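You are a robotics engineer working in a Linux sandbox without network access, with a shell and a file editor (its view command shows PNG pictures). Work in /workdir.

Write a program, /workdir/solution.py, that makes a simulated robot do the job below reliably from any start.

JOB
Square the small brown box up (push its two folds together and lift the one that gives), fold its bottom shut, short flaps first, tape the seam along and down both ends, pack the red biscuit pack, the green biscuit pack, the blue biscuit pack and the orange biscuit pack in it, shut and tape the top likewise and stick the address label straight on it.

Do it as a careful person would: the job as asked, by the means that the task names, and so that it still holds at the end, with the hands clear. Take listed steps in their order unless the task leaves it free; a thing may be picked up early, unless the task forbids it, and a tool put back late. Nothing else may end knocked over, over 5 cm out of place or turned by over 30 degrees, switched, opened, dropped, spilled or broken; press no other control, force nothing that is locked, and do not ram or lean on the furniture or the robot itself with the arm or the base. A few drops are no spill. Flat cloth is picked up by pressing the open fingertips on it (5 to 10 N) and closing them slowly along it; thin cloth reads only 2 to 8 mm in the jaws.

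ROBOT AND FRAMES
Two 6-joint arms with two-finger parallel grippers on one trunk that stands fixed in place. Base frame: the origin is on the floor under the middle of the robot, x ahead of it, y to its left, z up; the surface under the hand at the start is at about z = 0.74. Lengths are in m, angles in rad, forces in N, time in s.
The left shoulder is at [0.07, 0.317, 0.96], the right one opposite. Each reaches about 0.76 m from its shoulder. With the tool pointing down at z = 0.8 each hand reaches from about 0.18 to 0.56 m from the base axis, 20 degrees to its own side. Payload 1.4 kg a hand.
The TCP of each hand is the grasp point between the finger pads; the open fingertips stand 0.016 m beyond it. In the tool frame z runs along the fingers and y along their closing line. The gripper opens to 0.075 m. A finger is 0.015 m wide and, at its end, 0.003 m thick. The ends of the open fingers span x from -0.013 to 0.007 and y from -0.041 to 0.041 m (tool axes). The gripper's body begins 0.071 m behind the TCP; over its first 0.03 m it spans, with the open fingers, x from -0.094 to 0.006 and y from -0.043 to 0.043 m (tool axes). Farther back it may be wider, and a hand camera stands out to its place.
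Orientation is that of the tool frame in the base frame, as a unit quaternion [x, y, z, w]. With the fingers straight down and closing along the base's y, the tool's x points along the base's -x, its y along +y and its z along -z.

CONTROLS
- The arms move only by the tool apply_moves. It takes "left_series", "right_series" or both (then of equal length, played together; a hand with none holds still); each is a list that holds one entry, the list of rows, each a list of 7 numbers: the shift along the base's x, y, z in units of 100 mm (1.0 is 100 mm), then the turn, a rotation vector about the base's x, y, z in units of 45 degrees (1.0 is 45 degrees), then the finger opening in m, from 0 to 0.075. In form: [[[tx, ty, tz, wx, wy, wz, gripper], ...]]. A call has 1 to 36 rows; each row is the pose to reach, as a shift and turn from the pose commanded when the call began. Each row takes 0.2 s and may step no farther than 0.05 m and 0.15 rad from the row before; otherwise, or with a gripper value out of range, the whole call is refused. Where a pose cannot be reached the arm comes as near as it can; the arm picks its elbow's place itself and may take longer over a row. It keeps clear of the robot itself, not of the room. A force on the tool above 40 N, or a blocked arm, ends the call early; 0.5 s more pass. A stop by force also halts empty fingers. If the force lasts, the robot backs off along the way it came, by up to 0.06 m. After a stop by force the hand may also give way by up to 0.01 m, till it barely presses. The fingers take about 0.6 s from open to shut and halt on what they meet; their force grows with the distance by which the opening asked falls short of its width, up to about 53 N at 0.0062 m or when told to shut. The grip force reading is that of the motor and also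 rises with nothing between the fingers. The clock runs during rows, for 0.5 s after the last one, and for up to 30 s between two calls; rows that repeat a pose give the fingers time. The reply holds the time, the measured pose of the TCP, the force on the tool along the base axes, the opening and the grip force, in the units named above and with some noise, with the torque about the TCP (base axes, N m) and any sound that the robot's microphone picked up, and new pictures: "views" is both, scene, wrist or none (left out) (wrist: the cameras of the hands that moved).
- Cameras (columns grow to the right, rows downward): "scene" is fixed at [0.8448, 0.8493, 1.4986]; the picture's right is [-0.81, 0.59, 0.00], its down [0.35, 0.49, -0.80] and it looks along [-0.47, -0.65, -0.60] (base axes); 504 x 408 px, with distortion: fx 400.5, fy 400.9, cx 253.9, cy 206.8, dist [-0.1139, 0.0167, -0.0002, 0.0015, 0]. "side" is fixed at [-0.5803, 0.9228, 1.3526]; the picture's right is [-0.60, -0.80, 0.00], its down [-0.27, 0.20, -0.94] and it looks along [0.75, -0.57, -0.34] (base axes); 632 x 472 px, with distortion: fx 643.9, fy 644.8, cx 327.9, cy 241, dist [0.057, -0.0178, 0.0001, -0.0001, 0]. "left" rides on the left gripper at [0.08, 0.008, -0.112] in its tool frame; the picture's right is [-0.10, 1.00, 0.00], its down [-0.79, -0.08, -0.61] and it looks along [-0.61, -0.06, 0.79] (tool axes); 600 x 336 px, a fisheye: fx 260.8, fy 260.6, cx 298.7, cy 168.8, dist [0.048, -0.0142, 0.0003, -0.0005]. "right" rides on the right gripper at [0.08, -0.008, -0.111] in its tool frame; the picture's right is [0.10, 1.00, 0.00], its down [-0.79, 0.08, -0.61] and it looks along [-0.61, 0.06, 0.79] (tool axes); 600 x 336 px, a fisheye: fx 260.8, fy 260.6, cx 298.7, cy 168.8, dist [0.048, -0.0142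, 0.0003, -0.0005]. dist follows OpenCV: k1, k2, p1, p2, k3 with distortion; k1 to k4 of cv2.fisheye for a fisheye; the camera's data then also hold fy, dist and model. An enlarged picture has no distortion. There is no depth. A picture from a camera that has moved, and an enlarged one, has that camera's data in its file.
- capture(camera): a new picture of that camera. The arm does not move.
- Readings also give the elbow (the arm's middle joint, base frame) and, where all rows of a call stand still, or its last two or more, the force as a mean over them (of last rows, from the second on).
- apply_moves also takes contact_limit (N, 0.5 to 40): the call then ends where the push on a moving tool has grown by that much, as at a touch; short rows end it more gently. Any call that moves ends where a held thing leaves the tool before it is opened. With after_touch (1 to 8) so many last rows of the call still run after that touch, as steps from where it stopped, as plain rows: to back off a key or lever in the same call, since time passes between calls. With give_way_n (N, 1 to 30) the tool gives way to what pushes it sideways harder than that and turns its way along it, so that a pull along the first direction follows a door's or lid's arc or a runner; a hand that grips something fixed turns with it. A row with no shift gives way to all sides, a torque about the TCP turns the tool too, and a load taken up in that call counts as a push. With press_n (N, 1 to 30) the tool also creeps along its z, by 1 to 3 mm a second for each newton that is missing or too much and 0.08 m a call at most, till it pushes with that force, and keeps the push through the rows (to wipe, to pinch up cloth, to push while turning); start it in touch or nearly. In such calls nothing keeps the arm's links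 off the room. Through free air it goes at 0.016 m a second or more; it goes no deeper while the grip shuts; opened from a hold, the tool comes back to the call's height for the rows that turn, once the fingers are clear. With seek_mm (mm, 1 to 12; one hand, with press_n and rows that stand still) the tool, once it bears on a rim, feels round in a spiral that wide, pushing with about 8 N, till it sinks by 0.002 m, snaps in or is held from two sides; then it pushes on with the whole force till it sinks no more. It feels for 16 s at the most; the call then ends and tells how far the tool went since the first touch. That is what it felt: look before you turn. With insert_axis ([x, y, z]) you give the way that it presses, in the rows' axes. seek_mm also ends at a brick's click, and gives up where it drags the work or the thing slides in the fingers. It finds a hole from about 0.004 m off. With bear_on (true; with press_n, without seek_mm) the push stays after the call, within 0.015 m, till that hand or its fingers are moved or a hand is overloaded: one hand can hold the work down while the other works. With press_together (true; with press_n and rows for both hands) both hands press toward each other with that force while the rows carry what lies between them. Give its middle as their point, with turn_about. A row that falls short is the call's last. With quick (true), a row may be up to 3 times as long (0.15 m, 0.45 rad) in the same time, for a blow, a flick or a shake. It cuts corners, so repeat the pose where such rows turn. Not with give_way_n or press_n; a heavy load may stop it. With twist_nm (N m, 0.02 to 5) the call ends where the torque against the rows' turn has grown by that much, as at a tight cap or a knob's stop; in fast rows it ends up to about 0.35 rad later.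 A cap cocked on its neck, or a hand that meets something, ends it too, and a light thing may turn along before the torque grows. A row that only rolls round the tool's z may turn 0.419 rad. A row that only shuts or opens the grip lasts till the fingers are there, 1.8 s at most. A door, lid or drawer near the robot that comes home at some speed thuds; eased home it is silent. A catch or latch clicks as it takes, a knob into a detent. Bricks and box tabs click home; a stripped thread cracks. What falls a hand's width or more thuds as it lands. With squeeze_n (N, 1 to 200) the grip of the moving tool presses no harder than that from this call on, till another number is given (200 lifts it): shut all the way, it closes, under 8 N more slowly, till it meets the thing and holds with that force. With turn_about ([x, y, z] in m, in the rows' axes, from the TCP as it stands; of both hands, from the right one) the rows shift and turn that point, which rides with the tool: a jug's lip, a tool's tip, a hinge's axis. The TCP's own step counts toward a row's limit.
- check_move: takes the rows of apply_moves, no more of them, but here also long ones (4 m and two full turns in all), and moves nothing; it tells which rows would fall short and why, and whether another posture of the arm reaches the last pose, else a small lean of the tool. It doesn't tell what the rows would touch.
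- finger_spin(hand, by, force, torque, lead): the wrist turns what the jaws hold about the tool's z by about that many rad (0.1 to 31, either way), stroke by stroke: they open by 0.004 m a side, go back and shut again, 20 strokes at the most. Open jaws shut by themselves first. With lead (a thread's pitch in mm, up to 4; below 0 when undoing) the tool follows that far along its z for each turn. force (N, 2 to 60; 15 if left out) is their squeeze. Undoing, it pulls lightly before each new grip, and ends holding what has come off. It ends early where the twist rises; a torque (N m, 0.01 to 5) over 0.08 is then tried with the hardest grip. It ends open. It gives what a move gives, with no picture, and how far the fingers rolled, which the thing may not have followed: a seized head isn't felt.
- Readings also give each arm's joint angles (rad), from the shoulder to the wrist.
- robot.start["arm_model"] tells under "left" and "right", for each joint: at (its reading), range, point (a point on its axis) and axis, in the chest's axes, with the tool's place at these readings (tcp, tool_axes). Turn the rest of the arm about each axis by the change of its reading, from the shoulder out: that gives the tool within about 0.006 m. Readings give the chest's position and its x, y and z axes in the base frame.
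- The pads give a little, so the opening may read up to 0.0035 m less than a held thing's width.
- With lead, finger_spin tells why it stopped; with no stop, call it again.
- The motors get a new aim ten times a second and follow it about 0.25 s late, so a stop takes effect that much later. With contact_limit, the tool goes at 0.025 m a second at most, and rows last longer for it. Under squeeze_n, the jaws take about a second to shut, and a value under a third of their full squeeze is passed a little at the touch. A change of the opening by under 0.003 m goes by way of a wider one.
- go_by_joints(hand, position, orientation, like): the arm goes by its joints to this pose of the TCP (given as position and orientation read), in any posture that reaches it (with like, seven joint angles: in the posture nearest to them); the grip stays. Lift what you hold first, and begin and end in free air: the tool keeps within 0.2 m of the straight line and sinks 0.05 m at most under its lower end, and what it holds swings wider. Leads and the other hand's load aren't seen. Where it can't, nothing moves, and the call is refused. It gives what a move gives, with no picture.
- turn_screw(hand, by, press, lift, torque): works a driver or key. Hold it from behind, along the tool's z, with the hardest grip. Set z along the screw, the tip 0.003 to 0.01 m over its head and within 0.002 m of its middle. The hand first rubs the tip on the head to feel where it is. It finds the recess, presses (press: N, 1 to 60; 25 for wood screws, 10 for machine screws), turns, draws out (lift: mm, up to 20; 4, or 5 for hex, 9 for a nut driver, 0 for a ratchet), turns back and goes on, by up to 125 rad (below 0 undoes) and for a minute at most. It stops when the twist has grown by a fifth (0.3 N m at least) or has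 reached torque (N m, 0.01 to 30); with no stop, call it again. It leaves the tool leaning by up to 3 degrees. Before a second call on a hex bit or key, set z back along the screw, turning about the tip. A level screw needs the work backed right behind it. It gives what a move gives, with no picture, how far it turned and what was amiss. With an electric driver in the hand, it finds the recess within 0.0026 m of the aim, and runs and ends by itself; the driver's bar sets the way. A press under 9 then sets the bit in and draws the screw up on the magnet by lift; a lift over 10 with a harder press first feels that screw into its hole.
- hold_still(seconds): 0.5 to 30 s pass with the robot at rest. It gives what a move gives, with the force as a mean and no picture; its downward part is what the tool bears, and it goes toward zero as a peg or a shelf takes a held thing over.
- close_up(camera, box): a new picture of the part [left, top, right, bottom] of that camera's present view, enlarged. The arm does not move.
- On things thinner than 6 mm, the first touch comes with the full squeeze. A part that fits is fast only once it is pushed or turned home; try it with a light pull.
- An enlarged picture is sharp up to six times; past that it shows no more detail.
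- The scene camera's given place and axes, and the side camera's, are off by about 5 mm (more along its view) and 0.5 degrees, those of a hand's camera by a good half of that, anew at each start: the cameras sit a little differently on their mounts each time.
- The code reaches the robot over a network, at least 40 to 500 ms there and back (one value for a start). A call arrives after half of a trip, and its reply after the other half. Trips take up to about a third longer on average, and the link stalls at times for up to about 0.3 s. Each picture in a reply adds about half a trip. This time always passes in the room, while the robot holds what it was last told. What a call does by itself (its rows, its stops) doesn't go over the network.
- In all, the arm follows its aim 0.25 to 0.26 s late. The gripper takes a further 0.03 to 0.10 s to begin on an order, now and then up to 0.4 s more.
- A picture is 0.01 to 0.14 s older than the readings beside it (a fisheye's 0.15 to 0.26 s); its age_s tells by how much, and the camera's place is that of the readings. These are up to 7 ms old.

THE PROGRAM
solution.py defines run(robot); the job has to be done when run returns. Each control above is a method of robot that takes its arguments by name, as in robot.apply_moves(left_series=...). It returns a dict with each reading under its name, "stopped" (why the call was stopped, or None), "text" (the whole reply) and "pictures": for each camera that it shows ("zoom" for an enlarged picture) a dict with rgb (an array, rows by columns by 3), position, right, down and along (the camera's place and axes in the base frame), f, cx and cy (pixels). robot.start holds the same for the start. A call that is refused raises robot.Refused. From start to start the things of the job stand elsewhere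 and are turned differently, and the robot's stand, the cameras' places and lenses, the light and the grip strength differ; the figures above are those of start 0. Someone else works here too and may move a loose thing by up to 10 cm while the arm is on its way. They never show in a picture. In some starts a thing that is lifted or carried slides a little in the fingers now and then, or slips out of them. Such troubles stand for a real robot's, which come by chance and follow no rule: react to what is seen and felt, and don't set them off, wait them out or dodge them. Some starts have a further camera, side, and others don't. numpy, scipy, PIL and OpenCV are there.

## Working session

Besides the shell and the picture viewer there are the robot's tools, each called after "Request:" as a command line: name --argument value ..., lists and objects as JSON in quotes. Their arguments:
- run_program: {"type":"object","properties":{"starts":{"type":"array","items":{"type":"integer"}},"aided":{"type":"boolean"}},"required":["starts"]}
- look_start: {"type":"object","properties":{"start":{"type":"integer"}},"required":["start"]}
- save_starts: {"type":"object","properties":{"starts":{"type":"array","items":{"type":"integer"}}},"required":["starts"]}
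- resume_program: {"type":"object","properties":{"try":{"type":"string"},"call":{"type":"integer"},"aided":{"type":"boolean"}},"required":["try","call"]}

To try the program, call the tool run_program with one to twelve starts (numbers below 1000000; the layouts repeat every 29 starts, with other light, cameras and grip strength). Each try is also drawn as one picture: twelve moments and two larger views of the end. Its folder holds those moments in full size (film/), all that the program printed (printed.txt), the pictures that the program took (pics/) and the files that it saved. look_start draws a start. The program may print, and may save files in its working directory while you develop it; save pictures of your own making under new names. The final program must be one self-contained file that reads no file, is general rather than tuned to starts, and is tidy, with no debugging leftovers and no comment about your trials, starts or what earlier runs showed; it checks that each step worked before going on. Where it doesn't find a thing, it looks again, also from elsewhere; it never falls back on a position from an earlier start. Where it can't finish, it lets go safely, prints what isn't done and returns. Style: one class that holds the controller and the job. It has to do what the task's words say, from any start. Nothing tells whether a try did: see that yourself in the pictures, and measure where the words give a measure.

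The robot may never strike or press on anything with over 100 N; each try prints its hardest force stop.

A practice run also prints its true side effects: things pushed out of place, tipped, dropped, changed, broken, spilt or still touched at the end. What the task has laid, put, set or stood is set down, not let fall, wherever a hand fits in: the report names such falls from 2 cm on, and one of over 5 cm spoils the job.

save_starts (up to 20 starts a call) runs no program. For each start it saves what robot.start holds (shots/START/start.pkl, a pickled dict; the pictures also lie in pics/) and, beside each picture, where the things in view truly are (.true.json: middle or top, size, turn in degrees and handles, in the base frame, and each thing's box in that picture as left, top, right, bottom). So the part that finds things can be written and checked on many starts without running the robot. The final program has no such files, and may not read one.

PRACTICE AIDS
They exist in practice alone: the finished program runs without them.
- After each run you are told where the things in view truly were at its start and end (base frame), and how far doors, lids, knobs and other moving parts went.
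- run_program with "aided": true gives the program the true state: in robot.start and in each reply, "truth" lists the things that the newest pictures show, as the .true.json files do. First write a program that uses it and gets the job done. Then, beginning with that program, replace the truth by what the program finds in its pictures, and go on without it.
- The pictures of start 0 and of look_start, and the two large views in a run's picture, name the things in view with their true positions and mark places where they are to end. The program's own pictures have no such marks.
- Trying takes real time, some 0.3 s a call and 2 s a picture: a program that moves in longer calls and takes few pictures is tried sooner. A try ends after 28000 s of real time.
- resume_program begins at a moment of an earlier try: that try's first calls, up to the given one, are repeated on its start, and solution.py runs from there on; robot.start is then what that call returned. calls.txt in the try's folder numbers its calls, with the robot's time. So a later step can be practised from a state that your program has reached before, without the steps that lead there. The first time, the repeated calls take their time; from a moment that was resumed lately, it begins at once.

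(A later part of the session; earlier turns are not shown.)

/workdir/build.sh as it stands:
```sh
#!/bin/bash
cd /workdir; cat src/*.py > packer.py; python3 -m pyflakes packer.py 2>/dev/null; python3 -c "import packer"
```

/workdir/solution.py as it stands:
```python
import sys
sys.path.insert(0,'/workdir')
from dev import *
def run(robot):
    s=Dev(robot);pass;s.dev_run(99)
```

```bash
cd /workdir && cat src/40_start.py src/50_box.py src/60_flaps.py
```

```text
    # ------------------------------------------------------------------ getting ready

    def park(self):
        self.sync(self.left, np.array([0.09, 0.58, 0.99]), aim(86, 12))
        self.sync(self.right, np.array([0.25, -0.33, 1.02]), aim(-8, 15))

    def watch(self, arm):
        """The pose from which a hand's camera overlooks the middle of the table."""
        return np.array([0.28, 0.26 * arm.side, 1.0]), aim(-35 * arm.side, 25)

    def stand_back(self, arms=None):
        """Lift the hands clear and take them to their watching poses."""
        for arm in arms or self.arms:
            p, axes = arm.aim[:2]
            back = p - 0.03 * axes[:, 2]
            high = back * FLAT + max(back[2], 0.96) * UP
            self.go(arm, (back, None, None, ZERO), self.easy(arm, high, axes))
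        for arm in arms or self.arms:
            self.swing(arm, *self.watch(arm))
            self.sync(arm, *self.watch(arm))

    def expect_box(self, at, yaw, lying=0, rack=0.0, upper=(0, 0, 0, 0), lower=0, loose=(3, 3, 3, 3), doubt=1.0):
        """The box stands on its lower flaps, or lies with its upper end towards (-1) or away from (1) the robot."""
        height = self.CARD + 0.075 * cos(rack) if lying else 0.05 if lower else 0.048 + self.FLAP
        flat = abs(rack) > 80
        spread = np.array([0.008, 0.008, 0.001, 3, 0.4, 0.4]) * [doubt, doubt, 1, doubt, 1, 1]
        self.expect("box", [*at[:2], self.TABLE + height], yaw, ry(90 * lying), spread, [rack, *upper] + [lower] * 4,
                    [0.5] * 9 if flat else [1.5 if lower else 4, *loose] + [1.5] * 4)

    def review(self, *states):
        """Look for the box anew, in any of these states. Gives the number of the one that it is in."""
        at, yaw = self.known["box"][:3], self.known["box"][3]
        guesses = [partial(self.expect_box, at, yaw, **state) for state in states]
        best = self.choose(self.shots((*self.fixed, "left", "right"), at, 0.28), "box", guesses, 0.14, 40)
        if best is None:
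            raise RuntimeError("cannot find the box")
        self.take_frame()
        return best

    def has_become(self, before, after):
        return self.review(self.STATES[before], self.STATES[after]) == 1

    def search_table(self, name, area, radius, turn):
        """Find a thing for the first time, near the pictures' area or else with all cameras."""
        if self.find(area, name, radius, turn):
            return
        for arm in self.arms:
            self.sync(arm, *self.watch(arm))
        found = self.find(self.shots((*self.fixed, "left", "right"), self.known[name][:3], 0.35), name, 1.5 * radius, turn)
        self.park()
        if not found:
            raise RuntimeError(f"cannot find the {name}")

    def survey(self):
        """Find everything on the table."""
        self.park()
        area = self.shots(["scene"], np.array([0.48, -0.35, 0.78]), 0.26)
        self.expect("gun", (0.39, -0.3, 0.777), 5)
        self.search_table("gun", area, 0.16, 46)
        x, y = self.known["gun"][:2]
        self.expect("feeder", (x + 0.14, y - 0.135, 0.823))
        self.search_table("feeder", area, 0.12, 46)
        middle, frame = self.placed("feeder")
        self.expect("tape board", (middle + frame @ [-0.045, 0.08, 0]) * FLAT + 0.744 * UP, heading(frame[:, 0]))
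        self.search_table("tape board", area, 0.03, 8)
        area = self.shots(["scene"], np.array([0.47, 0.06, 0.75]), 0.27)
        self.expect_box((0.47, 0.06), 0, -1, -88)
        self.search_table("box", area, 0.14, 180)
        area = self.shots(["scene"], np.array([0.47, 0.46, 0.77]), 0.24)
        for name in self.PACKS:
            self.expect(name, (0.47, 0.46, 0.767))
            self.search_table(name, area, 0.2, 90)
        self.expect("pack board", [*np.mean([self.known[name][:2] for name in self.PACKS], 0), 0.744])
        self.search_table("pack board", area, 0.05, 90)

    def calibrate(self):
        """Look at the things from several postures, which tells the errors of arms and cameras."""
        self.survey()
        for arm in self.arms:
            good = 0
            for q in self.CALIBRATION:
                self.swing(arm, *self.forward(arm, np.array(q) * DEG, self.known)[:2])
                good += self.fit(self.shots([arm.name]), list(self.things), self.SURE) > self.SURE
            self.swing(arm, *self.watch(arm))
            if good < 3:
                raise RuntimeError(f"cannot calibrate the {arm.name} arm")
        right = self.outline(self.solids("tape board", self.known))[0][:, 1].max()
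        left = self.outline(self.solids("pack board", self.known))[0][:, 1].min()
        self.corridor = right, left
        self.spot = np.array([0.43, max(min(0.03, left - 0.2), right + 0.16), 0])
        self.taping_yaw = 60 + 100 * max(0, self.spot[1] - 0.03)

    # ------------------------------------------------------------------ squaring and turning the box

    def drag(self, top, shift, turn, tilt, forward, depth, push, skew=0.0):
        """Move the box over the table with a fingertip of each hand on its top."""
        def way(arm, share, height, force=0):
            spoke = rz(skew + turn * (share - 0.5)) @ EY * 0.088 * arm.side
            axes = rz(turn * (share - 0.5) * (0.5 if forward else 1)) @ inward(arm, tilt, forward)
            along = unit(shift + np.cross(turn * DEG * UP, spoke))
            return *by_tip(axes, top + share * shift + spoke + height * UP), 0, force * (push[0] * along - push[1] * UP)

        self.both(lambda arm: way(arm, 0, 0.04))
        self.both(lambda arm: way(arm, 0, -depth), step=0.012)
        self.both(lambda arm: [way(arm, share, -depth, 1) for share in np.linspace(0, 1, 7)], step=0.012, turn=2.9)
        self.both(lambda arm: way(arm, 1, 0.05))

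    def slide(self):
        """Bring the flat blank between the boards, with the fold that gives to the right."""
        right, left = self.corridor
        goal = np.array([self.known["tape board"][0] - 0.1,
                         right + 0.186 + np.clip((left - right - 0.372) / 2 + 0.005, 0.04, 0.055), 0])
        for _ in range(10):
            self.come_to("box", ("scene", "left", "right"), lambda: self.both(lambda arm: (
                *by_tip(inward(arm, 15), self.known["box"][:3] + [-0.03, 0.11 * arm.side, 0.09]), 0)))
            middle, yaw = self.known["box"][:3] * FLAT, wrap(self.known["box"][3])
            if abs(yaw) < 4 and norm(goal - middle) < 0.012:
                return
            turn = -np.clip(yaw, -50, 50)
            shift = goal - middle + EY * (abs(yaw + turn) > 10) * ((left + right) / 2 - goal[1])
            self.drag(middle + 0.752 * UP, shift, turn, 15, 0, 0.008, (3, 1))
            self.expect_box(middle + shift, yaw + turn, -1, -88)
        raise RuntimeError("the blank does not slide into place")

    def square(self):
        """Push the folds together, lift the one that gives, and fold it past square so that it stays there."""
        self.slide()
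        left, right, yaw = self.left, self.right, self.known["box"][3]
        frame = rz(yaw)
        out, middle = -frame[:, 1], self.known["box"][:3] * FLAT + self.TABLE * UP
        stop, stop_axes = by_tip(frame @ inward(left, 25), middle - 0.199 * out)
        cradle, axes = by_tip(frame @ inward(right, 15), middle + 0.196 * out + 0.011 * UP, -0.0075)
        self.move((stop + 0.05 * UP, stop_axes, 0), (cradle + 0.05 * UP, axes, 0.015))
        self.move([(stop + 0.015 * UP,), (stop - 0.008 * UP,)], [(cradle + 0.015 * UP,), (cradle - 0.016 * UP,)],
                  step=0.008)
        self.go(right, (right.aim[0] - 0.03 * out,), step=0.008)
        for arm, force in ((left, 3 * out - 5 * UP), (right, -5 * out - 3 * UP)):
            arm.aim = (self.pose(arm)[0], *arm.aim[1:3], force)
            arm.course = self.inverse(arm, *arm.aim[:2])[0]
        self.move((None, None, None, 10 * out - 6 * UP), (None, None, None, -10 * out - 3 * UP), hold=1)
        stop, pivot = self.pose(left)[0], self.pose(right)[0] - 0.15 * out - 0.005 * UP
        self.go(right, (right.aim[0] + 0.025 * UP, None, None, -10 * out), step=0.006)
        for force in (15, 19, 22, 25, 28):
            self.move((None, None, None, force * out - 6 * UP), (None, None, None, -force * out), hold=1)
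            if self.opened((stop + pivot + 0.15 * out) / 2, yaw):
                break
        else:
            self.move((None, None, None, 8 * out - 6 * UP), (pivot + 0.15 * out, None, None, -8 * out), step=0.006)
            raise RuntimeError("the fold does not give")

        def fold(angle, force):
            tilt = np.interp(angle, [20, 88, 150], [15, 40, 50])
            return pivot + 0.15 * (cos(angle) * out + sin(angle) * UP), frame @ inward(right, tilt), None, force

        steps = [(20, 10, 0), (30, 6, 0), (45, 3.5, 0.5), (60, 2.5, 1.5), (75, 2, 3), (88, 2, 4)]
        self.move([(None, None, None, min(push, 4) * out - 4 * UP) for _, push, _ in steps],
                  [fold(angle, -push * out - down * UP) for angle, push, down in steps], step=0.01)
        # The wall leans far out in the next fold, so the tube is first pushed away from the packs.
        shift = 0.06 * out
        self.go(left, (stop + 0.008 * UP, None, None, 3 * out), step=0.004)
        self.move((stop + 0.008 * UP + shift,), (right.aim[0] + shift, None, None, -2 * out - 3 * UP), step=0.008)
        stop, pivot = stop + shift, pivot + shift
        self.go(left, (stop + 0.03 * UP - 0.008 * out, None, None, ZERO), (stop - 0.03 * out + 0.1 * UP,),
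                (stop - 0.17 * out + 0.17 * UP,), step=0.015)
        over = 148
        self.go(right, *[fold(angle, -(over - angle) / 30 * (out + UP) - 2.5 * UP) for angle in np.linspace(88, over, 8)],
                *[fold(angle, -2 * UP) for angle in np.linspace(over, 88, 8)], step=0.012)
        top = right.aim[0]
        self.go(right, (top + 0.02 * UP + 0.01 * out, None, None, ZERO), (top + 0.04 * UP + 0.08 * out,), step=0.012)
        self.expect_box(pivot - 0.11 * out, yaw, -1)
        self.see("box")
        if abs(self.known["box"][6]) > 20:
            raise RuntimeError("the box does not stay square")

    def opened(self, middle, yaw):
        """Whether the pushed blank's layers have parted."""
        self.expect("box", [*middle[:2], 0.758], yaw, ry(-90), (0.004, 0.004, 0.004, 1, 1, 2),
                    [-84] + [0] * 8, [4] + [0.5] * 8)
        return self.glance("box") and self.known["box"][6] > -83

    def tip(self, lying, x, ahead, low=0.0, **state):
        """Pinch both ends off centre and lift, so that the side facing the robot turns up."""
        def way(arm, point, yaw, forward, gap, force=0.0, lift=0.0):
            axes = rz(arm.side * max(arm.side * yaw, -3)) @ inward(arm, 55, forward)
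            out = arm.side * rz(yaw)[:, 1]
            return *by_tip(axes, point + (0.1135 + gap) * out, -0.003 * arm.side), 0, lift * UP - force * out

        def pinch():
            return self.known["box"][:3] - ahead * rz(self.known["box"][3])[:, 0] - low * UP, self.known["box"][3]

        self.come_to("box", ("scene", "left", "right"), lambda: self.both(
            lambda arm: way(arm, pinch()[0] + 0.1 * UP, pinch()[1], 20, 0.05)))
        (start, yaw), middle, rack = pinch(), *self.known["box"][[2, 6]]
        self.expect_box((x + low, self.spot[1]), 0, lying, rack, **state)
        end = np.array([x, self.spot[1], self.known["box"][2] + ahead])
        height = self.TABLE + np.hypot(end[2] - self.TABLE, middle - self.TABLE) + 0.015
        up = (start + rz(yaw)[:, 0] * (x - start[0])) * FLAT + height * UP
        self.both(lambda arm: way(arm, start, yaw, 50, 0.02))
        self.both(lambda arm: [way(arm, start, yaw, 50, -0.003, force) for force in (0, 3)], step=0.006)
        self.both(lambda arm: [way(arm, start + (up - start) * [share, share, sin(90 * share)], yaw, 50 - 55 * share,
                                   -0.003, 3, 0.5) for share in (0.25, 0.5, 0.75, 1)], step=0.01, hold=2)
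        self.both(lambda arm: [way(arm, up + share * (end - up) * FLAT, yaw * (1 - share), -5, -0.003, 3, 0.5)
                               for share in (0.33, 0.67, 1)], step=0.008, turn=2.3, hold=2)
        self.both(lambda arm: [way(arm, end, 0, -5, gap, force) for gap, force in ((-0.003, 3), (-0.003, 0), (0.04, 0))],
                  step=0.008)
        self.see("box")

    def stand_up(self):
        """Stand the lying tube on its top flaps."""
        self.tip(0, 0.43, 0.035)

    def turn_box(self, goal):
        """Turn the shut box on the table to that yaw."""
        for _ in range(5):
            middle, yaw = self.known["box"][:3], self.known["box"][3]
            shift = (self.spot - middle) * FLAT
            if abs(goal - yaw) < 7 and norm(shift) < 0.03:
                return
            lag = np.sign(goal - yaw) * (14 if self.lower else 6)
            turn = np.clip(1.2 * (goal - yaw) + lag, -70, 70)
            self.drag(middle + 0.05 * UP, shift, turn, 25, 20, 0.002, (2.5, 2) if self.lower else (1, 1.5),
                      max(0, yaw + turn / 2 - 35))
            self.see_flaps([89] * 4, [1] * 4, True, middle + 0.8 * shift, yaw + 0.8 * (turn - lag), 2.5)
        raise RuntimeError("the box does not turn")

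    def lay_down(self):
        self.turn_box(0)
        self.tip(1, 0.43, 0.055, 0.015, upper=[90] * 4, loose=[1] * 4)

    def set_upright(self):
        self.tip(0, 0.4, 0.05, lower=90)
        self.swing(self.right, *self.watch(self.right))

    # ------------------------------------------------------------------ shutting the flaps

    def take_frame(self):
        """The middle of the standing box's rim, and its axes: x away from the robot, y along the seam."""
        self.rim, self.frame = self.known["box"][:3] + 0.048 * UP, rz(self.known["box"][3])

    def at_short(self, arm, angle, force=0.0):
        """A fingertip on the outside of a short flap."""
        out = arm.side * self.frame[:, 1]
        along, normal = UP * cos(angle) - out * sin(angle), out * cos(angle) + UP * sin(angle)
        axes = self.frame @ inward(arm, np.interp(angle, [0, 90, 140], [50, 25, 5]), 8 * (arm.side < 0))
        tip = self.rim - self.CARD * UP + 0.11 * out - 0.025 * self.frame[:, 0] + 0.045 * along + 0.006 * normal
        return *by_tip(axes, tip), 0, -force * normal

    def at_far(self, angle, grip=0.0, force=ZERO, radius=0.05, y=0.086):
        """The left hand's pinch on the side of the far long flap."""
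        flap = self.frame @ ry(-angle)
        tip = self.rim + self.frame @ [0.075, y, 0] + flap @ [self.CARD / 2, 0, radius]
        return *by_tip(flap @ aim(-90, 69), tip, 0, 0.008), grip, force

    def at_near(self, angle, force=0.0, up=0.0):
        """The right fingertips on the outside of the near long flap."""
        flap = self.frame @ ry(angle)
        tip = self.rim + self.frame @ [-0.075, 0, up] + flap @ [-self.CARD - 0.002 * cos(angle), 0, 0.06]
        return *by_tip(self.frame @ aim(30, np.interp(angle, [0, 90], [60, 50])), tip), 0, force * flap[:, 0]

    def astride(self, angle, force=0.0, up=0.0, y=0.04, tilt=55):
        """The open left hand with one finger on the far long flap and, once that is flat, one on the near."""
        flap = self.frame @ ry(-angle)
        tip = self.rim + self.frame @ [0.0765, y, up] + flap @ [self.CARD, 0, 0.055]
        return *by_tip(self.frame @ aim(-90, tilt), tip, 0.024), 0.045, -force * flap[:, 0]

    def see_flaps(self, upper, loose, wide=False, at=None, yaw=None, doubt=1.0):
        """Look at the standing box, whose upper flaps should be at these angles."""
        if at is None:
            at, yaw = self.rim, heading(self.frame[:, 0])
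        self.expect_box(at, yaw, 0, 0, upper, self.lower, loose, doubt)
        found = self.see("box") if wide else self.glance("box")
        self.take_frame()
        return found

    def fold_shorts(self):
        """Fold both short flaps well past flat, so that they spring back less."""
        def ready():
            self.take_frame()
            self.both(lambda arm: (*self.easy(arm, self.at_short(arm, -25)[0] + 0.06 * UP, self.at_short(arm, -25)[1]), 0))

        self.lower, self.taped = 90 if self.known["box"][2] < 0.82 else 0, False
        self.come_to("box", ("scene", "left", "right"), ready)
        self.take_frame()
        over = 130 if self.lower else 135
        self.both(lambda arm: self.at_short(arm, -25))
        self.both(lambda arm: [self.at_short(arm, angle, 1.5) for angle in np.linspace(-25, over, 15)], step=0.008, hold=2)
        self.both(lambda arm: [self.at_short(arm, angle) for angle in np.linspace(over, 60, 8)], step=0.008)
        side = self.frame[:, 1]
        self.move((self.left.aim[0] + 0.08 * UP + 0.07 * side, self.frame @ inward(self.left, 50, 20)),
                  (self.right.aim[0] + 0.08 * UP - 0.02 * side, self.frame @ inward(self.right, 45, 15)))
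        self.see_flaps((0, 67, 0, 67), (3, 8, 3, 8), True)
        if min(self.known["box"][[8, 10]]) < 45:
            raise RuntimeError("the short flaps do not stay folded")

    def tow(self, x, yaw, upper, loose):
        """Move and turn the box by its pinched far flap, and once more by as much as it lags."""
        goal = end = np.array([x, self.spot[1] - 0.01, yaw])
        start = np.array([*self.rim[:2], heading(self.frame[:, 0])])
        for _ in range(2):
            way = []
            for x, y, yaw in np.linspace(start, end, 5):
                self.rim, self.frame = np.array([x, y, self.rim[2]]), rz(yaw)
                way.append(self.at_far(upper[0]))
            self.go(self.left, *way, step=0.012, turn=3.4)
            self.see_flaps(upper, loose)
            lag = goal - [*self.rim[:2], heading(self.frame[:, 0])]
            if lag[2] < 3.5:
                return
            start, end = end, end + np.clip(lag, [-0.015, -0.015, 0], [0.015, 0.015, 10])

    def review_flaps(self):
        """Look for the standing box anew, with its upper flaps anywhere."""
        self.review(*[dict(upper=upper, lower=self.lower, loose=[8] * 4) for upper in (
            (0, 0, 0, 0), (0, 30, 0, 30), (0, 62, 0, 62), (30, 80, 0, 80), (30, 86, 50, 86), (50, 88, 50, 88), [89] * 4)])

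    def pinch_far(self, angle):
        left = self.left
        self.move([self.at_far(angle + 15, 0.045, radius=0.09, y=0.16), self.at_far(angle, 0.045, radius=0.07, y=0.15)],
                  (self.rim + [-0.06, -0.2, 0.12], aim(10, 30)))
        self.go(left, self.at_far(angle, 0.045), step=0.01)
        self.go(left, self.at_far(angle), hold=4, squeeze_n=30)
        if not 0.001 < self.width(left) < 0.008:
            raise RuntimeError("missed the far flap")

    def fold_far(self):
        """Fold the pinched far flap halfway, while the right hand keeps both short flaps down."""
        left, right = self.arms
        self.tow(0.41, 28, (0, 67, 0, 67), (3, 8, 3, 8))
        p, axes = by_tip(self.frame @ aim(-85, -33.5), self.rim + self.frame @ [-0.025, 0.055, 0])
        above = [(p + 0.06 * UP, rot(-6 * self.frame[:, 1]) @ axes, 0, ZERO),
                 (p + 0.11 * UP - 0.01 * self.frame[:, 0], rot(-18 * self.frame[:, 1]) @ axes, 0)]
        self.go(right, *above[::-1])
        self.go(right, (p - 0.006 * UP, axes, 0, -2 * UP), step=0.01)
        self.go(left, *[self.at_far(angle, 0, -3 * UP) for angle in (0, 15, 30, 43)], step=0.008, turn=3.4)
        self.go(right, *above, (self.rim + [-0.02, -0.17, 0.13], aim(60, 50)), step=0.015)

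    def fold_near(self, begun):
        """Push the near flap flat from the angle begun, and then the far one."""
        left, right = self.arms
        self.go(left, *[self.at_far(angle, 0, -3 * UP) for angle in (50, 55)], step=0.008, turn=3.4)
        self.tow(0.44, self.taping_yaw, (55, 87, begun, 87), (6, 4, 3, 4))
        away, angles = self.frame[:, 0], [angle for angle in (0, 10, 20, 30, 45, 60, 75, 90) if angle > begun - 10]
        self.go(right, self.at_near(begun - 25, up=0.04), self.at_near(begun - 20), step=0.015)
        self.move([self.at_far(np.interp(angle, [35, 60], [55, 50]), 0, -3 * UP - 5 * cos(angle) * (angle > 0) * away)
                   for angle in angles],
                  [self.at_near(angle, 6 * (angle > 0)) for angle in angles], step=0.008)
        self.go(right, (None, None, None, -9 * UP))
        self.go(left, self.at_far(50), self.at_far(40), *[self.at_far(38, 0.03)] * 3,
                self.at_far(38, 0.03, radius=0.08, y=0.14), step=0.01)
        self.go(left, self.astride(25, up=0.05, y=0.1), step=0.012)
        self.see_flaps((32, 90, 88, 90), (8, 2, 4, 2))
        if self.known["box"][9] < 78:
            raise RuntimeError("the near flap is not down")
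        self.go(left, self.astride(25, up=0.04), self.astride(25), step=0.012)
        self.go(left, *[self.astride(*step) for step in ((36, 1), (48, 2), (60, 3.5), (75, 5), (90, 6), (90, 11))],
                step=0.008)
        self.go(right, (right.aim[0] + 0.04 * UP - 0.03 * away, None, None, ZERO),
                (self.rim + [-0.02, -0.22, 0.08], aim(60, 45)))

    def fold_longs(self):
        """Fold the long flaps over the short ones, and end with the left hand holding both down."""
        far, _, near, _ = self.known["box"][7:11]
        if min(far, near) > 75:
            self.turn_box(self.taping_yaw)
            self.swing(self.right, *self.watch(self.right))
            self.swing(self.left, *self.astride(90, up=0.05, tilt=28)[:3])
        else:
            self.pinch_far(far)
            if near < 15:
                self.fold_far()
            self.fold_near(0 if near < 15 else near)
        self.go(self.left, self.astride(90, 11, tilt=28), self.astride(90, 20, tilt=28))
        if not self.see_flaps([88] * 4, (4, 2, 4, 2)) or min(self.known["box"][[7, 9]]) < 80:
            raise RuntimeError("the long flaps are not flat")
```

```bash
cd /workdir && cat src/70_tape.py src/90_run.py
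```

```text
    # ------------------------------------------------------------------ taping

    @staticmethod
    def gun_grasp(reverse):
        """The tool's pose in the gun's frame; the reversed grip is the one to tape with."""
        return (np.array([0.04, 0, -0.006]), aim(180, -12)) if reverse else (np.array([0.035, 0, -0.006]), aim(0, 15))

    def gun_margin(self, reverse, place, frame):
        return self.inverse(self.right, *self.carrying(SimpleNamespace(grasp=self.gun_grasp(reverse)), place, frame))[1]

    def grab_gun(self, reverse):
        """Take the lying gun by its handle."""
        right = self.right
        right.grasp = self.gun_grasp(reverse)

        def above():
            p, axes = self.carrying(right, *self.placed("gun"))
            self.swing(right, *self.easy(right, p + 0.06 * UP, axes), 0.055)

        self.come_to("gun", ("scene", "right"), above)
        self.close_on(right, "gun", 0.017, 0.03, 200)
        self.grasped(right, "gun", 4, np.array([0.1175, 0.0255, 0]))

    def put_gun(self, place, yaw):
        """Set the gun down on its side, from just over that place."""
        right = self.right
        self.go(right, *[self.carrying(right, place + height * UP, rz(yaw)) for height in (0.03, 0)], step=0.015)
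        self.let_go(right, 0.055)
        self.go(right, self.easy(right, right.aim[0] + 0.08 * UP, right.aim[1]))
        self.expect("gun", place, yaw)
        self.see("gun", ("scene", "right"))

    def shift_gun(self, place, yaw, close):
        """Bring the lying gun to that place, with a grip that reaches both, if need be by way of its stand."""
        right, (start, frame) = self.right, self.placed("gun")
        turn = wrap(yaw - heading(frame[:, 0]))
        if norm(place - start) < close and abs(turn) < 500 * close:
            return
        reverse = self.gun_margin(False, start, frame) < min(0.05, self.gun_margin(True, start, frame))
        if self.gun_margin(reverse, place, rz(yaw)) < 0 and abs(wrap(yaw - self.gun_stand()[1])) > 1:
            self.turn_gun()
            return self.shift_gun(place, yaw, close)
        self.grab_gun(reverse)
        start, frame = self.placed("gun")
        self.gun_home = self.gun_home or (start, heading(frame[:, 0]))
        self.go(right, self.carrying(right, start + 0.035 * UP, frame), step=0.015)
        self.swing(right, *self.carrying(right, place + 0.035 * UP, rz(yaw)), step=0.015, turn=4.6)
        self.check_grasp(right, "gun", ("scene", "right"))
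        self.put_gun(place, yaw)

    def gun_stand(self):
        """Where the gun lies between the seams: across the arm, so that both grips reach it."""
        place = self.known["tape board"][:3] * FLAT + [-0.095, -0.073, 0.777]
        return place, np.clip(heading(place - [0.06, -0.3, 0]) + 97, 62, 85)

    def turn_gun(self):
        self.shift_gun(*self.gun_stand(), 0.03)

    def return_gun(self):
        for _ in range(2):
            self.shift_gun(*self.gun_home, 0.015)

    def gun_upright(self, place, steep, yaw):
        """The tool pose that puts the roller at place, with the handle's axis that steep."""
        return self.carrying(self.right, place, rz(yaw) @ ry(steep) @ rx(90), self.ROLLER)

    def fetch_gun(self):
        right = self.right
        self.turn_gun()
        self.grab_gun(True)
        self.go(right, self.easy(right, right.aim[0] + 0.1 * UP, right.aim[1]), step=0.015)
        self.check_grasp(right, "gun", ("scene", "right"))
        self.swing(right, *self.gun_upright(np.array([0.5, self.spot[1] - 0.26, 0.9]), 75, -45), turn=4.6, step=0.025)
        self.check_grasp(right, "gun", ("scene", "right"))

    def roller(self):
        """The roller's middle: how far along the seam from its start, how high over the rim, how far aside."""
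        x, y, z = (self.carried(self.right, self.ROLLER)[0] - self.rim) @ self.frame
        return np.array([y + 0.1135, z, x])

    def roll(self, along, height, steep, force=(0, 0), free=(1, 1, 1), close=1.0, tries=1):
        """Move the roller, and learn from how it misses along the free directions."""
        right, seam = self.right, self.frame[:, 1]
        for _ in range(tries):
            t, z, x = self.miss * free + [along, height, 0]
            p, axes = self.gun_upright(self.rim + self.frame @ [x, t - 0.1135, z], steep, heading(-seam))
            self.go(right, (p, axes, 0, force[0] * seam + force[1] * UP), step=0.006, turn=2.9)
            error = ([along, height, 0] - self.roller()) * free
            self.miss = self.miss + 0.7 * error
            if np.abs(error).max() < close:
                break
        return self.roller()

    def step_aside(self):
        """Take the left hand off the seam and hold the box at its far edge."""
        away, seam = self.frame[:, 0], self.frame[:, 1]
        p, axes = by_tip(self.frame @ ry(40) @ aim(-90, 17), self.rim + 0.058 * away + 0.002 * UP)
        self.go(self.left, (None, self.frame @ aim(-90, 38), None, ZERO), (self.left.aim[0] + 0.04 * UP + 0.03 * seam,),
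                (p + 0.04 * UP + 0.03 * seam + 0.02 * away, axes, 0))
        self.go(self.left, (p + 0.02 * UP,), (p,), (p, axes, 0, -14 * UP), step=0.012)

    def tape_seam(self):
        """Roll the tape up one end, along the seam and down the other end, and cut it there."""
        right, wall, top, still = self.right, (0, 1, 1), (1, 0, 1), (0, 0, 1)
        self.go(right, self.gun_upright(self.rim + self.frame @ [0, -0.175, 0.01], 87, heading(-self.frame[:, 1])))
        if not self.check_grasp(right, "gun", ("scene", "left", "right")):
            raise RuntimeError("the gun has shifted in the hand")
        right.lever, self.miss = right.grasp[1].T @ (self.ROLLER - right.grasp[0]), ZERO
        self.heard = []
        self.roll(-0.035, -0.039, 87, close=0.004, tries=4)
        self.roll(-0.014, -0.04, 87, free=wall)
        start = self.roll(-0.012, -0.04, 87, (1.5, 0), wall, 0.004, 4)[0]
        for height in (-0.036, -0.026, -0.016, -0.006):
            self.roll(start, height, 87, (6, 0), wall)
        begun, self.heard = self.heard[-1:] == ["rip"], []
        self.roll(start, -0.002, 87, free=wall)
        self.roll(start - 0.004, 0.024, 87, close=0.006, tries=2)
        self.roll(start + 0.024, 0.024, 85, close=0.005, tries=3)
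        self.roll(start + 0.025, 0.016, 85, free=top)
        level = self.roll(start + 0.026, 0.014, 85, (0, -1.5), top)[1]
        for along in (0.035, 0.05):
            self.roll(start + along, level, 85, (0, -6.5), top)
        self.roll(start + 0.052, level, 85, (0, -8), still)
        self.step_aside()
        press = 6.5
        for along, steep in ((0.08, 80), (0.11, 75), (0.14, 64), (0.17, 53), (0.2, 42), (0.228, 37)):
            count = len(self.heard)
            self.roll(start + along, level, steep, (0, -press), top)
            if len(self.heard) == count:
                press = min(press + 2, 11)
                self.roll(start + along, level, steep, (0, -press), top)
        self.roll(start + 0.23, level, 37, free=top)
        end = start + 0.251
        self.roll(end + 0.008, level + 0.003, 37, close=0.006, tries=2)
        self.roll(end + 0.006, -0.008, 37, close=0.005, tries=3)
        self.roll(end, -0.009, 37, free=wall)
        end = self.roll(end - 0.002, -0.01, 37, (-1.5, 0), wall)[0]
        count = len(self.heard)
        for height in (-0.018, -0.028, -0.038):
            self.roll(end, height, 37, (-6, 0), wall)
        self.taped = begun and "snap" not in self.heard[:count + 1] and len(self.heard) > count
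        for steep in (47, 55, 63):
            self.roll(end, -0.04, steep, (-5, 0), wall)
            if self.heard[-1:] == ["snap"]:
                break
        self.roll(end, -0.04, steep, free=still)
        self.roll(0.28, -0.038, steep, free=still)

    def stow_gun(self):
        right, (place, yaw) = self.right, self.gun_stand()
        self.swing(right, *self.carrying(right, place + 0.1 * UP, rz(yaw)), turn=4.6, step=0.025)
        self.check_grasp(right, "gun", ("scene", "right"))
        self.put_gun(place, yaw)

    def seek_gun(self, near):
        self.expect("gun", near * FLAT + 0.774 * UP, spread=self.LOOSE)
        if not self.find(self.shots((*self.fixed, "left", "right"), self.known["gun"][:3], 0.35), "gun", 0.2, 180):
            raise RuntimeError("cannot find the gun")

    def leave_gun(self):
        """Lift both hands off the box and lay the gun on its stand."""
        left, right = self.arms
        self.go(right, self.gun_upright(self.rim + self.frame @ [0, 0.157, 0.045], 67, heading(-self.frame[:, 1])),
                self.gun_upright(np.array([0.46, self.spot[1] - 0.23, 0.95]), 75, -45))
        self.go(left, (left.aim[0] + 0.05 * UP + 0.03 * self.frame[:, 0], None, None, ZERO))
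        self.stow_gun()
        self.swing(left, *self.watch(left))
        self.swing(right, *self.watch(right))

    def seam_covered(self):
        """The seam must differ in colour from the card on both sides, wherever a camera sees it."""
        points = self.rim + np.array([[(x, y, self.CARD) for x in (-0.011, 0.011, -0.052, 0.052)]
                                      for y in np.linspace(-0.095, 0.095, 9)]) @ self.frame.T
        contrast = np.full(len(points), np.nan)
        for shot in self.shots((*self.fixed, "left", "right"), self.rim, 0.16):
            camera, rgb = self.camera(shot), cv2.blur(shot["rgb"], (3, 3)) + 5.0
            if unit(camera[0] - self.rim)[2] > 0.25:
                pixel = np.moveaxis(self.project(shot, camera, points), -1, 0)[::-1]
                warmth = map_coordinates(np.log(rgb[..., 0] / rgb[..., 2]), pixel, order=1)
                clear = map_coordinates(self.clear(shot), pixel, order=0).all(1)
                contrast = np.fmax(contrast, np.where(clear, warmth[:, :2].min(1) - warmth[:, 2:].mean(1), np.nan))
        return (contrast < 0.12).sum() < 2

    def is_sealed(self):
        self.review_flaps()
        return self.taped and self.seam_covered()

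    def seal(self):
        """Fold the long flaps and tape them."""
        self.fold_longs()
        self.attempt(self.fetch_gun, arms=[self.right])
        self.tape_seam()
        self.leave_gun()
        self.see_flaps([89] * 4, [1] * 4, True)
        if not (self.taped and self.seam_covered()):
            raise RuntimeError("the tape does not run from end to end")

    # ------------------------------------------------------------------ the job

    def recover(self, arms):
        """Get these hands empty and clear, and find again what has slipped out of them."""
        self.call("hold_still", seconds=0.6)
        lost = []
        for arm in arms:
            if arm.load and self.width(arm) < 0.01:
                lost.append((arm.holds, self.carried(arm)[0]))
                arm.load, arm.lever = None, ZERO
        self.stand_back(arms)
        for name, near in lost:
            if name == "gun":
                self.seek_gun(near)
            else:
                self.seek_pack(name, near)
        for arm in arms:
            if arm.load and arm.holds == "gun":
                self.stow_gun()
            elif arm.load:
                self.bring_near(arm.holds, 1)

    def attempt(self, step, done=None, arms=None):
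        """Do a step. After a mishap recover, look whether it is done all the same, and try again."""
        for tries in range(4):
            try:
                if tries:
                    self.recover(arms or self.arms)
                    if done and done():
                        return
                return step()
            except (RuntimeError, self.robot.Refused) as trouble:
                self.report(trouble)
        raise RuntimeError("giving up after four tries")

    def report(self, trouble):
        print("Trouble:", trouble)

    def tasks(self):
        """What is to be done, the step that does it, and the look that tells whether a second try is needed."""
        def shut(part):
            return [(f"fold the short {part} flaps", self.fold_shorts, self.review_flaps),
                    (f"shut and tape the {part}", self.seal, self.is_sealed)]

        return [("find the things", self.calibrate),
                ("square the box up", self.square, partial(self.has_become, "flat", "tube")),
                ("stand it on end", self.stand_up, partial(self.has_become, "tube", "standing")),
                ("lay the tape gun ready", self.turn_gun),
                *shut("bottom"),
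                ("lay the box down", self.lay_down, partial(self.has_become, "shut", "lying")),
                ("set it upright", self.set_upright, partial(self.has_become, "lying", "upright")),
                *[(f"pack the {place[0]} pack", partial(self.pack, *place))
                  for place in zip(self.PACKS, (True, True, False, False), (1, -1, 1, -1))],
                *shut("top"),
                ("put the tape gun back", self.return_gun),
                ("turn the box for the label", partial(self.turn_box, 85), self.review_flaps),
                ("stick the label on", self.label, self.is_labelled),
                ("press the label on", self.press_label)]

    def run(self):
        tasks = self.tasks()
        try:
            while tasks:
                self.attempt(*tasks[0][1:])
                tasks.pop(0)
        except RuntimeError:
            print("Not done:", "; ".join(task[0] for task in tasks))
            with suppress(RuntimeError, self.robot.Refused):
                self.recover(self.arms)
            with suppress(RuntimeError, self.robot.Refused):
                if self.gun_home:
                    self.return_gun()
                self.stand_back()


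def run(robot):
    Packer(robot).run()
```

```bash
cd /workdir && cat src/80_pack.py; cat mock.py
```

```text
    # ------------------------------------------------------------------ packing

    def end_grasp(self, name, side):
        """The grasp by one end, with which the hand stays in the middle of the box."""
        height = self.shapes[name][0][1][2] / 2 - 0.001
        return (np.array([0, -0.041, height]), aim(-90, -6)) if side > 0 else (np.array([0, 0.039, height]), aim(-90, 3))

    def suits(self, name, p, axes, opening=0.072, gap=0.001, margin=0.1):
        """Whether the left hand reaches this pose at a pack, with room round it."""
        q, inside = self.inverse(self.left, p, axes)
        return inside > margin and q[2] > 0.5 + margin and self.room(self.body(self.left, q, opening), name) > gap

    def pick_grasp(self, name, side):
        """Choose a grasp that is within reach and has room, the one by the end if possible."""
        left, (middle, frame) = self.left, self.placed(name)
        slanted = [by_tip(ry(lean) @ aim(-90, tilt), np.array([0, 0.0007 * tilt, 0.003]))
                   for lean, tilt in sorted(product(range(-20, 21, 5), range(-40, 41, 10)),
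                                            key=lambda pair: 4 * abs(pair[0]) + abs(pair[1]))]
        for opening, gap in ((0.072, 0.001), (0.062, -0.003)):
            for i, left.grasp in enumerate([self.end_grasp(name, side)] + slanted):
                for turn in (0, 180):
                    if self.suits(name, *self.carrying(left, middle, frame @ rz(turn)), opening, gap):
                        self.things[name] = self.things[name] @ rz(turn)
                        return opening, i == 0
        raise RuntimeError(f"the {name} pack is out of reach")

    def grab_pack(self, name, side):
        """Take a pack. Gives whether it is held by its end."""
        left = self.left

        def above(height):
            opening = self.pick_grasp(name, side)[0]
            p, axes = self.carrying(left, *self.placed(name))
            self.swing(left, *self.easy(left, p + height * UP, axes), opening)

        for height in (0.11, 0.05):
            self.come_to(name, ("left",), lambda: above(height))
        by_end = self.pick_grasp(name, side)[1]
        self.close_on(left, name, 0.033, 0.06, 25)
        self.grasped(left, name, 0.9)
        self.go(left, (left.aim[0] + 0.04 * UP,), self.easy(left, left.aim[0] + 0.08 * UP, left.aim[1]))
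        return by_end

    def bring_near(self, name, side):
        """Set the held pack down on a free spot at which the arm reaches its end."""
        left, (board, board_axes), (start, frame) = self.left, self.placed("pack board"), self.carried(self.left)
        margins = {"box": 0.13, "pack board": 0.06, **{other: 0.085 for other in self.PACKS if other != name}}
        spots = np.array(list(product(np.arange(self.known["tape board"][0] - 0.14, 0.5, 0.01),
                                      np.arange(0.22, 0.6, 0.01), [0.74 + self.shapes[name][0][1][2] / 2])))
        spots[:, 2] += 0.008 * (np.abs((spots - board) @ board_axes)[:, :2] < [0.1, 0.14]).all(1)
        free = np.min([norm((self.outline(self.solids(other, self.known))[0] - spots[:, None])[..., :2]).min(1) - margin
                       for other, margin in margins.items()], 0)
        end = SimpleNamespace(grasp=self.end_grasp(name, side))
        for spot in spots[np.argsort(norm(spots - start) - 10 * np.minimum(free, 0.02))[:200]]:
            for yaw in heading(frame[:, 0]) + np.array([0, -30, 30, -60, 60]):
                if self.suits(name, *self.carrying(left, spot, rz(yaw))) and any(
                        self.suits(name, *self.carrying(end, spot, rz(yaw + turn)), gap=0.008, margin=0.25)
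                        for turn in (0, 180)):
                    self.go(left, *[self.carrying(left, spot + height * UP, rz(yaw)) for height in (0.08, 0.02, 0)],
                            step=0.015)
                    self.let_go(left, 0.068)
                    self.go(left, self.easy(left, left.aim[0] + 0.1 * UP, left.aim[1]))
                    return self.expect(name, spot, yaw)
        raise RuntimeError(f"there is no spot to take the {name} pack anew")

    def packed(self, name):
        """Whether all of the pack lies in the box, under its flaps."""
        points = (self.outline(self.solids(name, self.known))[0] - self.rim) @ self.frame
        return (np.abs(points[:, :2]) < [0.085, 0.12]).all() and points[:, 2].max() < -0.008

    def seek_pack(self, name, near):
        """Find a pack that has slipped: flat or on its side, on the table or in the box."""
        def guess(size, floor):
            self.shapes[name] = [((0, 0, 0), size)]
            self.expect(name, near * FLAT + (floor + size[2] / 2) * UP, spread=(0.008, 0.008, 0.005, 3, 6, 6))

        guesses = [partial(guess, size, 0.745) for size in ((0.05, 0.098, 0.038), (0.038, 0.098, 0.05))]
        over = np.array([min(near[0], 0.45), near[1], 0.97])
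        for view in ((over, aim(-60, 0)), (self.rim * FLAT + [0, 0.01, 0.97], aim(-90, 0)), self.watch(self.left)):
            self.swing(self.left, *self.easy(self.left, *view), 0.072)
            if self.choose(self.shots((*self.fixed, "left", "right"), near * FLAT + 0.77 * UP, 0.25),
                           name, guesses, 0.2, 90) is not None:
                return
        raise RuntimeError(f"cannot find the {name} pack")

    def pack(self, name, far, side):
        """Set a pack in the box, in the far or near row, at the left (1) or right (-1) end."""
        left, lean = self.left, -15 if far else 3
        x, y, y_in = 0.035 if far else -0.021, 0.056 if side > 0 else -0.052, 0.045 if side > 0 else -0.042

        def at(x, y, z, lean=lean):
            return self.easy(left, *self.carrying(left, self.rim * FLAT + self.frame @ [x, y, z], self.frame @ ry(lean)))

        def above():
            self.take_frame()
            self.swing(left, *at(0, y_in, 0.97, 0))

        self.take_frame()
        if self.packed(name):
            return
        if not self.grab_pack(name, side):
            self.bring_near(name, side)
            if not self.grab_pack(name, side):
                raise RuntimeError(f"cannot take the {name} pack by its end")
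        self.go(left, self.easy(left, left.aim[0] * FLAT + 0.98 * UP, left.aim[1]))
        self.come_to("box", ("scene", "right"), above)
        self.take_frame()
        self.check_grasp(left, name, ("left",))
        width, length, height = self.shapes[name][0][1]
        others = [(self.outline(self.solids(other, self.known))[0] - self.rim * FLAT) @ self.frame
                  for other in self.PACKS if other != name]
        floor = max(points[(np.abs(points[:, :2] - [x, y]) < [width / 2 - 0.008, length / 2 - 0.008]).all(1), 2]
                    .max(initial=0.747) for points in others)
        low = floor + 0.002 + height / 2 * cos(lean) + width / 2 * abs(sin(lean))
        self.go(left, at(0, y_in, 0.92, 0), at(0.4 * x, y_in, 0.85), at(x, y_in, max(0.82, low)),
                at(x, y, max(0.8, low)), step=0.015)
        self.go(left, at(x, y, low), step=0.01, hold=1)
        self.let_go(left, width + 0.009)
        self.go(left, at(x, y - 0.004 * side, low + 0.04), at(0.3 * x, y_in, 0.87, lean / 2), at(0, y_in, 0.95, 0),
                step=0.015)
        place = self.rim * FLAT + self.frame @ [x, y, floor + height / 2]
        self.expect(name, place, heading(self.frame[:, 0]), spread=(0.006, 0.004, 0.003, 4, 3, 3))
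        if not self.glance(name, ("scene", "left")):
            self.seek_pack(name, place)
        if not self.packed(name):
            raise RuntimeError(f"the {name} pack does not lie in the box")

    # ------------------------------------------------------------------ the label

    @staticmethod
    def level(tip, yaw, pitch=28):
        """The right hand on its side, with its fingers over and under a level edge."""
        z, x = rz(yaw) @ ry(pitch) @ EX, -rz(yaw) @ EY
        return tip - 0.016 * z - 0.002 * x, np.column_stack([x, np.cross(z, x), z])

    def take_label(self):
        """Pinch the label's free end and peel it off the feeder."""
        right = self.right

        def at(ahead, up, pitch=28):
            middle, frame = self.placed("feeder")
            return self.level(middle + frame @ [ahead - 0.047, 0, up - 0.001], self.known["feeder"][3], pitch)

        self.swing(self.left, np.array([0.31, 0.42, 1.0]), aim(-50, 25))
        self.swing(right, *at(-0.04, 0.07), 0.034)
        self.come_to("feeder", ("right",), lambda: self.go(right, at(-0.04, 0.03), at(-0.03, 0.005)))
        self.go(right, at(-0.012, 0), at(0, 0), step=0.008, hold=1)
        self.go(right, (None, None, 0), hold=5, squeeze_n=20)
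        if self.width(right) > 0.002:
            self.go(right, (None, None, 0.034), hold=2)
            raise RuntimeError("the fingers met the feeder")
        self.go(right, at(0, 0.015), step=0.005)
        self.go(right, at(0.005, 0.05), at(0.015, 0.09), step=0.008)
        self.go(right, at(0.015, 0.15, 15), step=0.012)

    def stick_label(self):
        """Set the label's free end on the box and lower the rest, along the seam and beside it."""
        right = self.right

        def at(angle, up=0.0, back=0.0):
            ahead = -self.frame[:, 1]
            end = self.rim + self.frame @ [-0.028, -0.057, self.CARD]
            tip = end + 0.102 * (sin(angle) * UP - cos(angle) * ahead) + up * UP - back * ahead
            return self.level(tip, heading(ahead))

        def above():
            self.take_frame()
            self.swing(right, *at(41, 0.04), turn=4.6, step=0.025)

        self.come_to("box", ("scene", "left"), above)
        self.take_frame()
        self.go(right, at(41, 0.02), at(41), *[at(angle) for angle in (30, 20, 10, 2)], step=0.006)
        self.go(right, (*at(2, 0.005), 0.01), hold=2)
        self.go(right, at(2, 0.006, 0.015), at(2, 0.008, 0.04), step=0.005)
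        self.go(right, at(2, 0.06, 0.05))

    def is_labelled(self):
        self.expect("label", self.rim + self.frame @ [-0.028, 0, 0.003], heading(self.frame[:, 1]),
                    spread=(0.008, 0.008, 0.002, 4, 1, 1))
        return self.glance("label", radius=0.04)

    def label(self):
        self.take_label()
        self.stick_label()
        if not self.is_labelled():
            raise RuntimeError("the label is not on the box")

    def press_label(self):
        """Press the label on with the fingertips, and take the hands away."""
        right, (middle, frame) = self.right, self.placed("label")
        axes = rz(heading(-self.frame[:, 1])) @ aim(0, 12)
        for along in (-0.04, 0, 0.04):
            p = by_tip(axes, middle + along * frame[:, 0])[0]
            self.go(right, (p + 0.02 * UP, axes, 0.04))
            self.go(right, (p,), (p, None, None, -5 * UP), step=0.008, hold=2)
            self.go(right, (p + 0.02 * UP, None, None, ZERO))
        self.stand_back()
        if abs(wrap(heading(frame[:, 0]) - heading(self.frame[:, 1]))) > 8:
            print("Not done: the label is on the box, but not straight.")

"""dry run: perfect tracking, stubbed vision, clearance checks. usage: mock.py start..."""
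import sys,os,shutil
from ds import *
os.makedirs('/tmp/mock',exist_ok=True);os.chdir('/tmp/mock')
class Rob(FakeRobot):
    class Refused(Exception):pass
def sdf(P,solid):
    m,A,size=solid;_,Nn,D=Packer.prism(size);return ((P[:,:3]-m)@A@Nn.T-D).max(1)-P[:,3]
class Mock(Packer):
    def __init__(s,n):
        s.T=full_truth(n);s.t=0;s.warn={};s.held=None;s.q={};s.calls=0;s.pics=0
        s.K=truth_known(s.T);super().__init__(Rob(n))
    def joints(s,a):return s.q.get(a.name,super().joints(a))
    def width(s,a):
        f=[f.name for f in traceback.extract_stack()]
        return .05 if 'pack' in f else .022 if any('gun' in x or x=='tape_seam' for x in f) else .0004 if 'take_label' in f else .003
    def call(s,control,**k):
        s.calls+=1;s.t+=.7
        for a in s.arms:
            ser=k.get(a.name+'_series')
            if ser:n=len(ser[0]);assert 1<=n<=36
        if control=='apply_moves':s.t+=.2*n
        s.reply=dict(s.reply,stopped=None,text='rip');s.heard.append('rip');return s.reply
    def sync(s,a,p,R):
        q0=s.joints(a);super().sync(a,p,R);q=s.inverse(a,p,R)[0]
        for x in np.linspace(q0,q,8):s.q[a.name]=x;s.check(a,.075)
    def command(s,a,p,R,g,F):
        E=s.easy(a,p,R,.02);ln=norm(turn_of(E[1]@R.T));s.q[a.name],m=s.inverse(a,*E)
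        if ln>3:s.note(a,'lean',-ln/1000)
        e=norm(s.forward(a,s.q[a.name],s.known)[0]-p)
        if m<0.01:s.note(a,'margin j%d'%(np.argmin(np.minimum(s.q[a.name]-s.LOW,s.HIGH-s.q[a.name]))+1),m)
        if e>.003:s.note(a,'reach',-e)
        s.check(a,g);return super().command(a,p,R,g,F)
    def note(s,a,what,v):
        st=[f for f in traceback.extract_stack() if f.filename.endswith('packer.py') and f.name not in('move','go','both','swing','<lambda>','<listcomp>','sync')]
        key=(s.stage,f'{st[-1].name}:{st[-1].lineno}',a.name[0],what);s.warn[key]=min(v,s.warn.get(key,9))
    def check(s,a,g):
        B=s.body(a,s.joints(a),g);o=s.arms[a.side>0];O=s.body(o,s.joints(o),o.aim[2])
        d=(norm(B[:,None,:3]-O[None,:,:3])-B[:,None,3]-O[None,:,3]).min()
        if d<.012:s.note(a,'arms',d)
        d=(B[:,1]-B[:,3]).min()-(s.K['tape board'][1]-.25)
        if d<.03:s.note(a,'wall',d)
        d=(B[:,2]-B[:,3])[B[:,0]>.24].min(initial=9)-.74
        if d<-.012:s.note(a,'table',d)
        d=np.maximum(np.maximum(.61+.4*(B[:,2]-.74)-B[:,0],abs(B[:,1]-.1)-.27)-B[:,3],B[:,2]-B[:,3]-1.005).min()
        if d<0:s.note(a,'leaflet',d)
        H=B[:-30];d=(np.maximum(H[:,0]-.13,H[:,2]-.89)-H[:,3]).min()
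        if d<0:s.note(a,'slab',d)
        tips=norm(B[:,:3]-s.pose(a)[0])<.06
        for n in s.things:
            if 'board' in n or n=='label':continue
            if n==s.held and a.load:
                P=s.outline([(s.carried(a)[0]+s.carried(a)[1]@np.array(p[0]),s.carried(a)[1],p[1]) for p in s.SHAPES[n]])[0];P=np.c_[P,0*P[:,0]]
                for m in s.things:
                    if m!=n and m!='label':
                        d=min(sdf(P,x).min() for x in s.solids(m,s.known))
                        if d<(.004 if 'board' not in m else -.004):s.note(a,f'held {n}/{m}',d)
                d=(norm(P[:,None,:3]-O[None,:,:3])-O[None,:,3]).min()
                if d<.01:s.note(a,f'held {n}/arm',d)
                if P[:,1].min()<s.K['tape board'][1]-.23:s.note(a,f'held {n}/wall',P[:,1].min()-s.K['tape board'][1]+.25)
                continue
            if n==s.held or n=='box' and (s.name in s.BOXBUSY or 'fold_longs' in [f.name for f in traceback.extract_stack()]):continue
            d=min(sdf(B[~tips] if n=='box' or n in s.name or n in s.PACKS and s.name=='pack' or n=='feeder' and s.name=='label' else B,x).min() for x in s.solids(n,s.known))
            if d<.004:s.note(a,n,d)
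    BOXBUSY='slide square stand_up fold_shorts fold_longs turn_box lay_down set_upright'
    def grasped(s,a,n,*k):s.held=n;super().grasped(a,n,*k)
    def let_go(s,a,o):
        m,f=s.carried(a);s.expect(s.held,m,0,f);s.held=None;super().let_go(a,o)
    def shots(s,c,*a,**k):s.t+=1+.5*len(c);s.pics+=len(c);return []
    def fit(s,*a):return .9
    def find(s,shots,name,*a):
        if s.stage==0:
            k=s.K[name].copy()
            if name=='box':k[4]=0
            s.known[name]=k
        return .9
    def seam_covered(s):return True
    def attempt(s,st,*a,**k):st()
    def opened(s,*a):return True
seen={}
for n in map(int,sys.argv[1:]):
    m=Mock(n)
    try:
        for m.stage,(_,st,*_) in enumerate(m.tasks()):m.name=getattr(st,'func',st).__name__;st()
    except Exception:traceback.print_exc(-3)
    for k,v in m.warn.items():seen.setdefault(k,[]).append(f'{n}:{v*(57 if "margin" in k[3] else 1000):.0f}')
for k in sorted(seen,key=lambda k:k[0]):
    if not(k[3]=='gun' and k[1][:6] in('grab_g','let_go','close_') or 8<=k[0]<=11 and 'box' in k[3] or k[1][:4]=='roll' and k[3].startswith('held gun/b')):
        v=sorted(seen[k],key=lambda x:float(x.split(':')[1]));print(*k,f'x{len(v)}',' '.join(v[:4]))
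```

```bash
cd /workdir && ./build.sh && cp packer.py solution.py && timeout 250 python3 mock.py 7 2>&1 | tail -30; cat l.sh sm.py
```

```text
7 tip:951 r gun x1 7:-6
7 tip:952 r gun x1 7:-4
#!/bin/bash
# l.sh run : compact log
for r in /workdir/runs/$1*; do echo "### $r"; grep -v "heard: rip" $r/log.txt | cut -c1-${2:-170}; done
"""sm.py run : one-line-per-start summary of weak finds, big errors, sounds"""
import sys,glob,re
for d in sorted(glob.glob(f'/workdir/runs/{sys.argv[1]}*')):
    L=open(d+'/log.txt').read().split('\n');o=[];st=''
    for l in L:
        if l.startswith('=='):st=l.split()[1]
        m=re.search(r'\[(\d+)\] find (.+?) ([lrs]+) ([\d.]+)',l)
        if m:
            e=re.search(r'err \[([^\]]+)\]',l);e=max(abs(float(x)) for x in e.group(1).split()) if e else 0
            if float(m.group(4))<.57 or e>16 and st!="0":o.append(f'{st}:[{m.group(1)}]{m.group(2)} {m.group(4)} e{e:.0f}')
        elif 'TEXT' in l and not re.fullmatch(r".*\['heard: (rip|snap|, )+'\]",l):o.append(st+':'+re.sub(r"[']|TEXT |heard: ",'',l.strip())[:70])
        elif l.startswith(('FAILED','RETRY')):o.append(l[:150])
        elif l.startswith('  seam'):o.append(l.strip())
    print(d.split('/')[-1],[l for l in L if l.startswith('==')][-1],'|','; '.join(o))
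```

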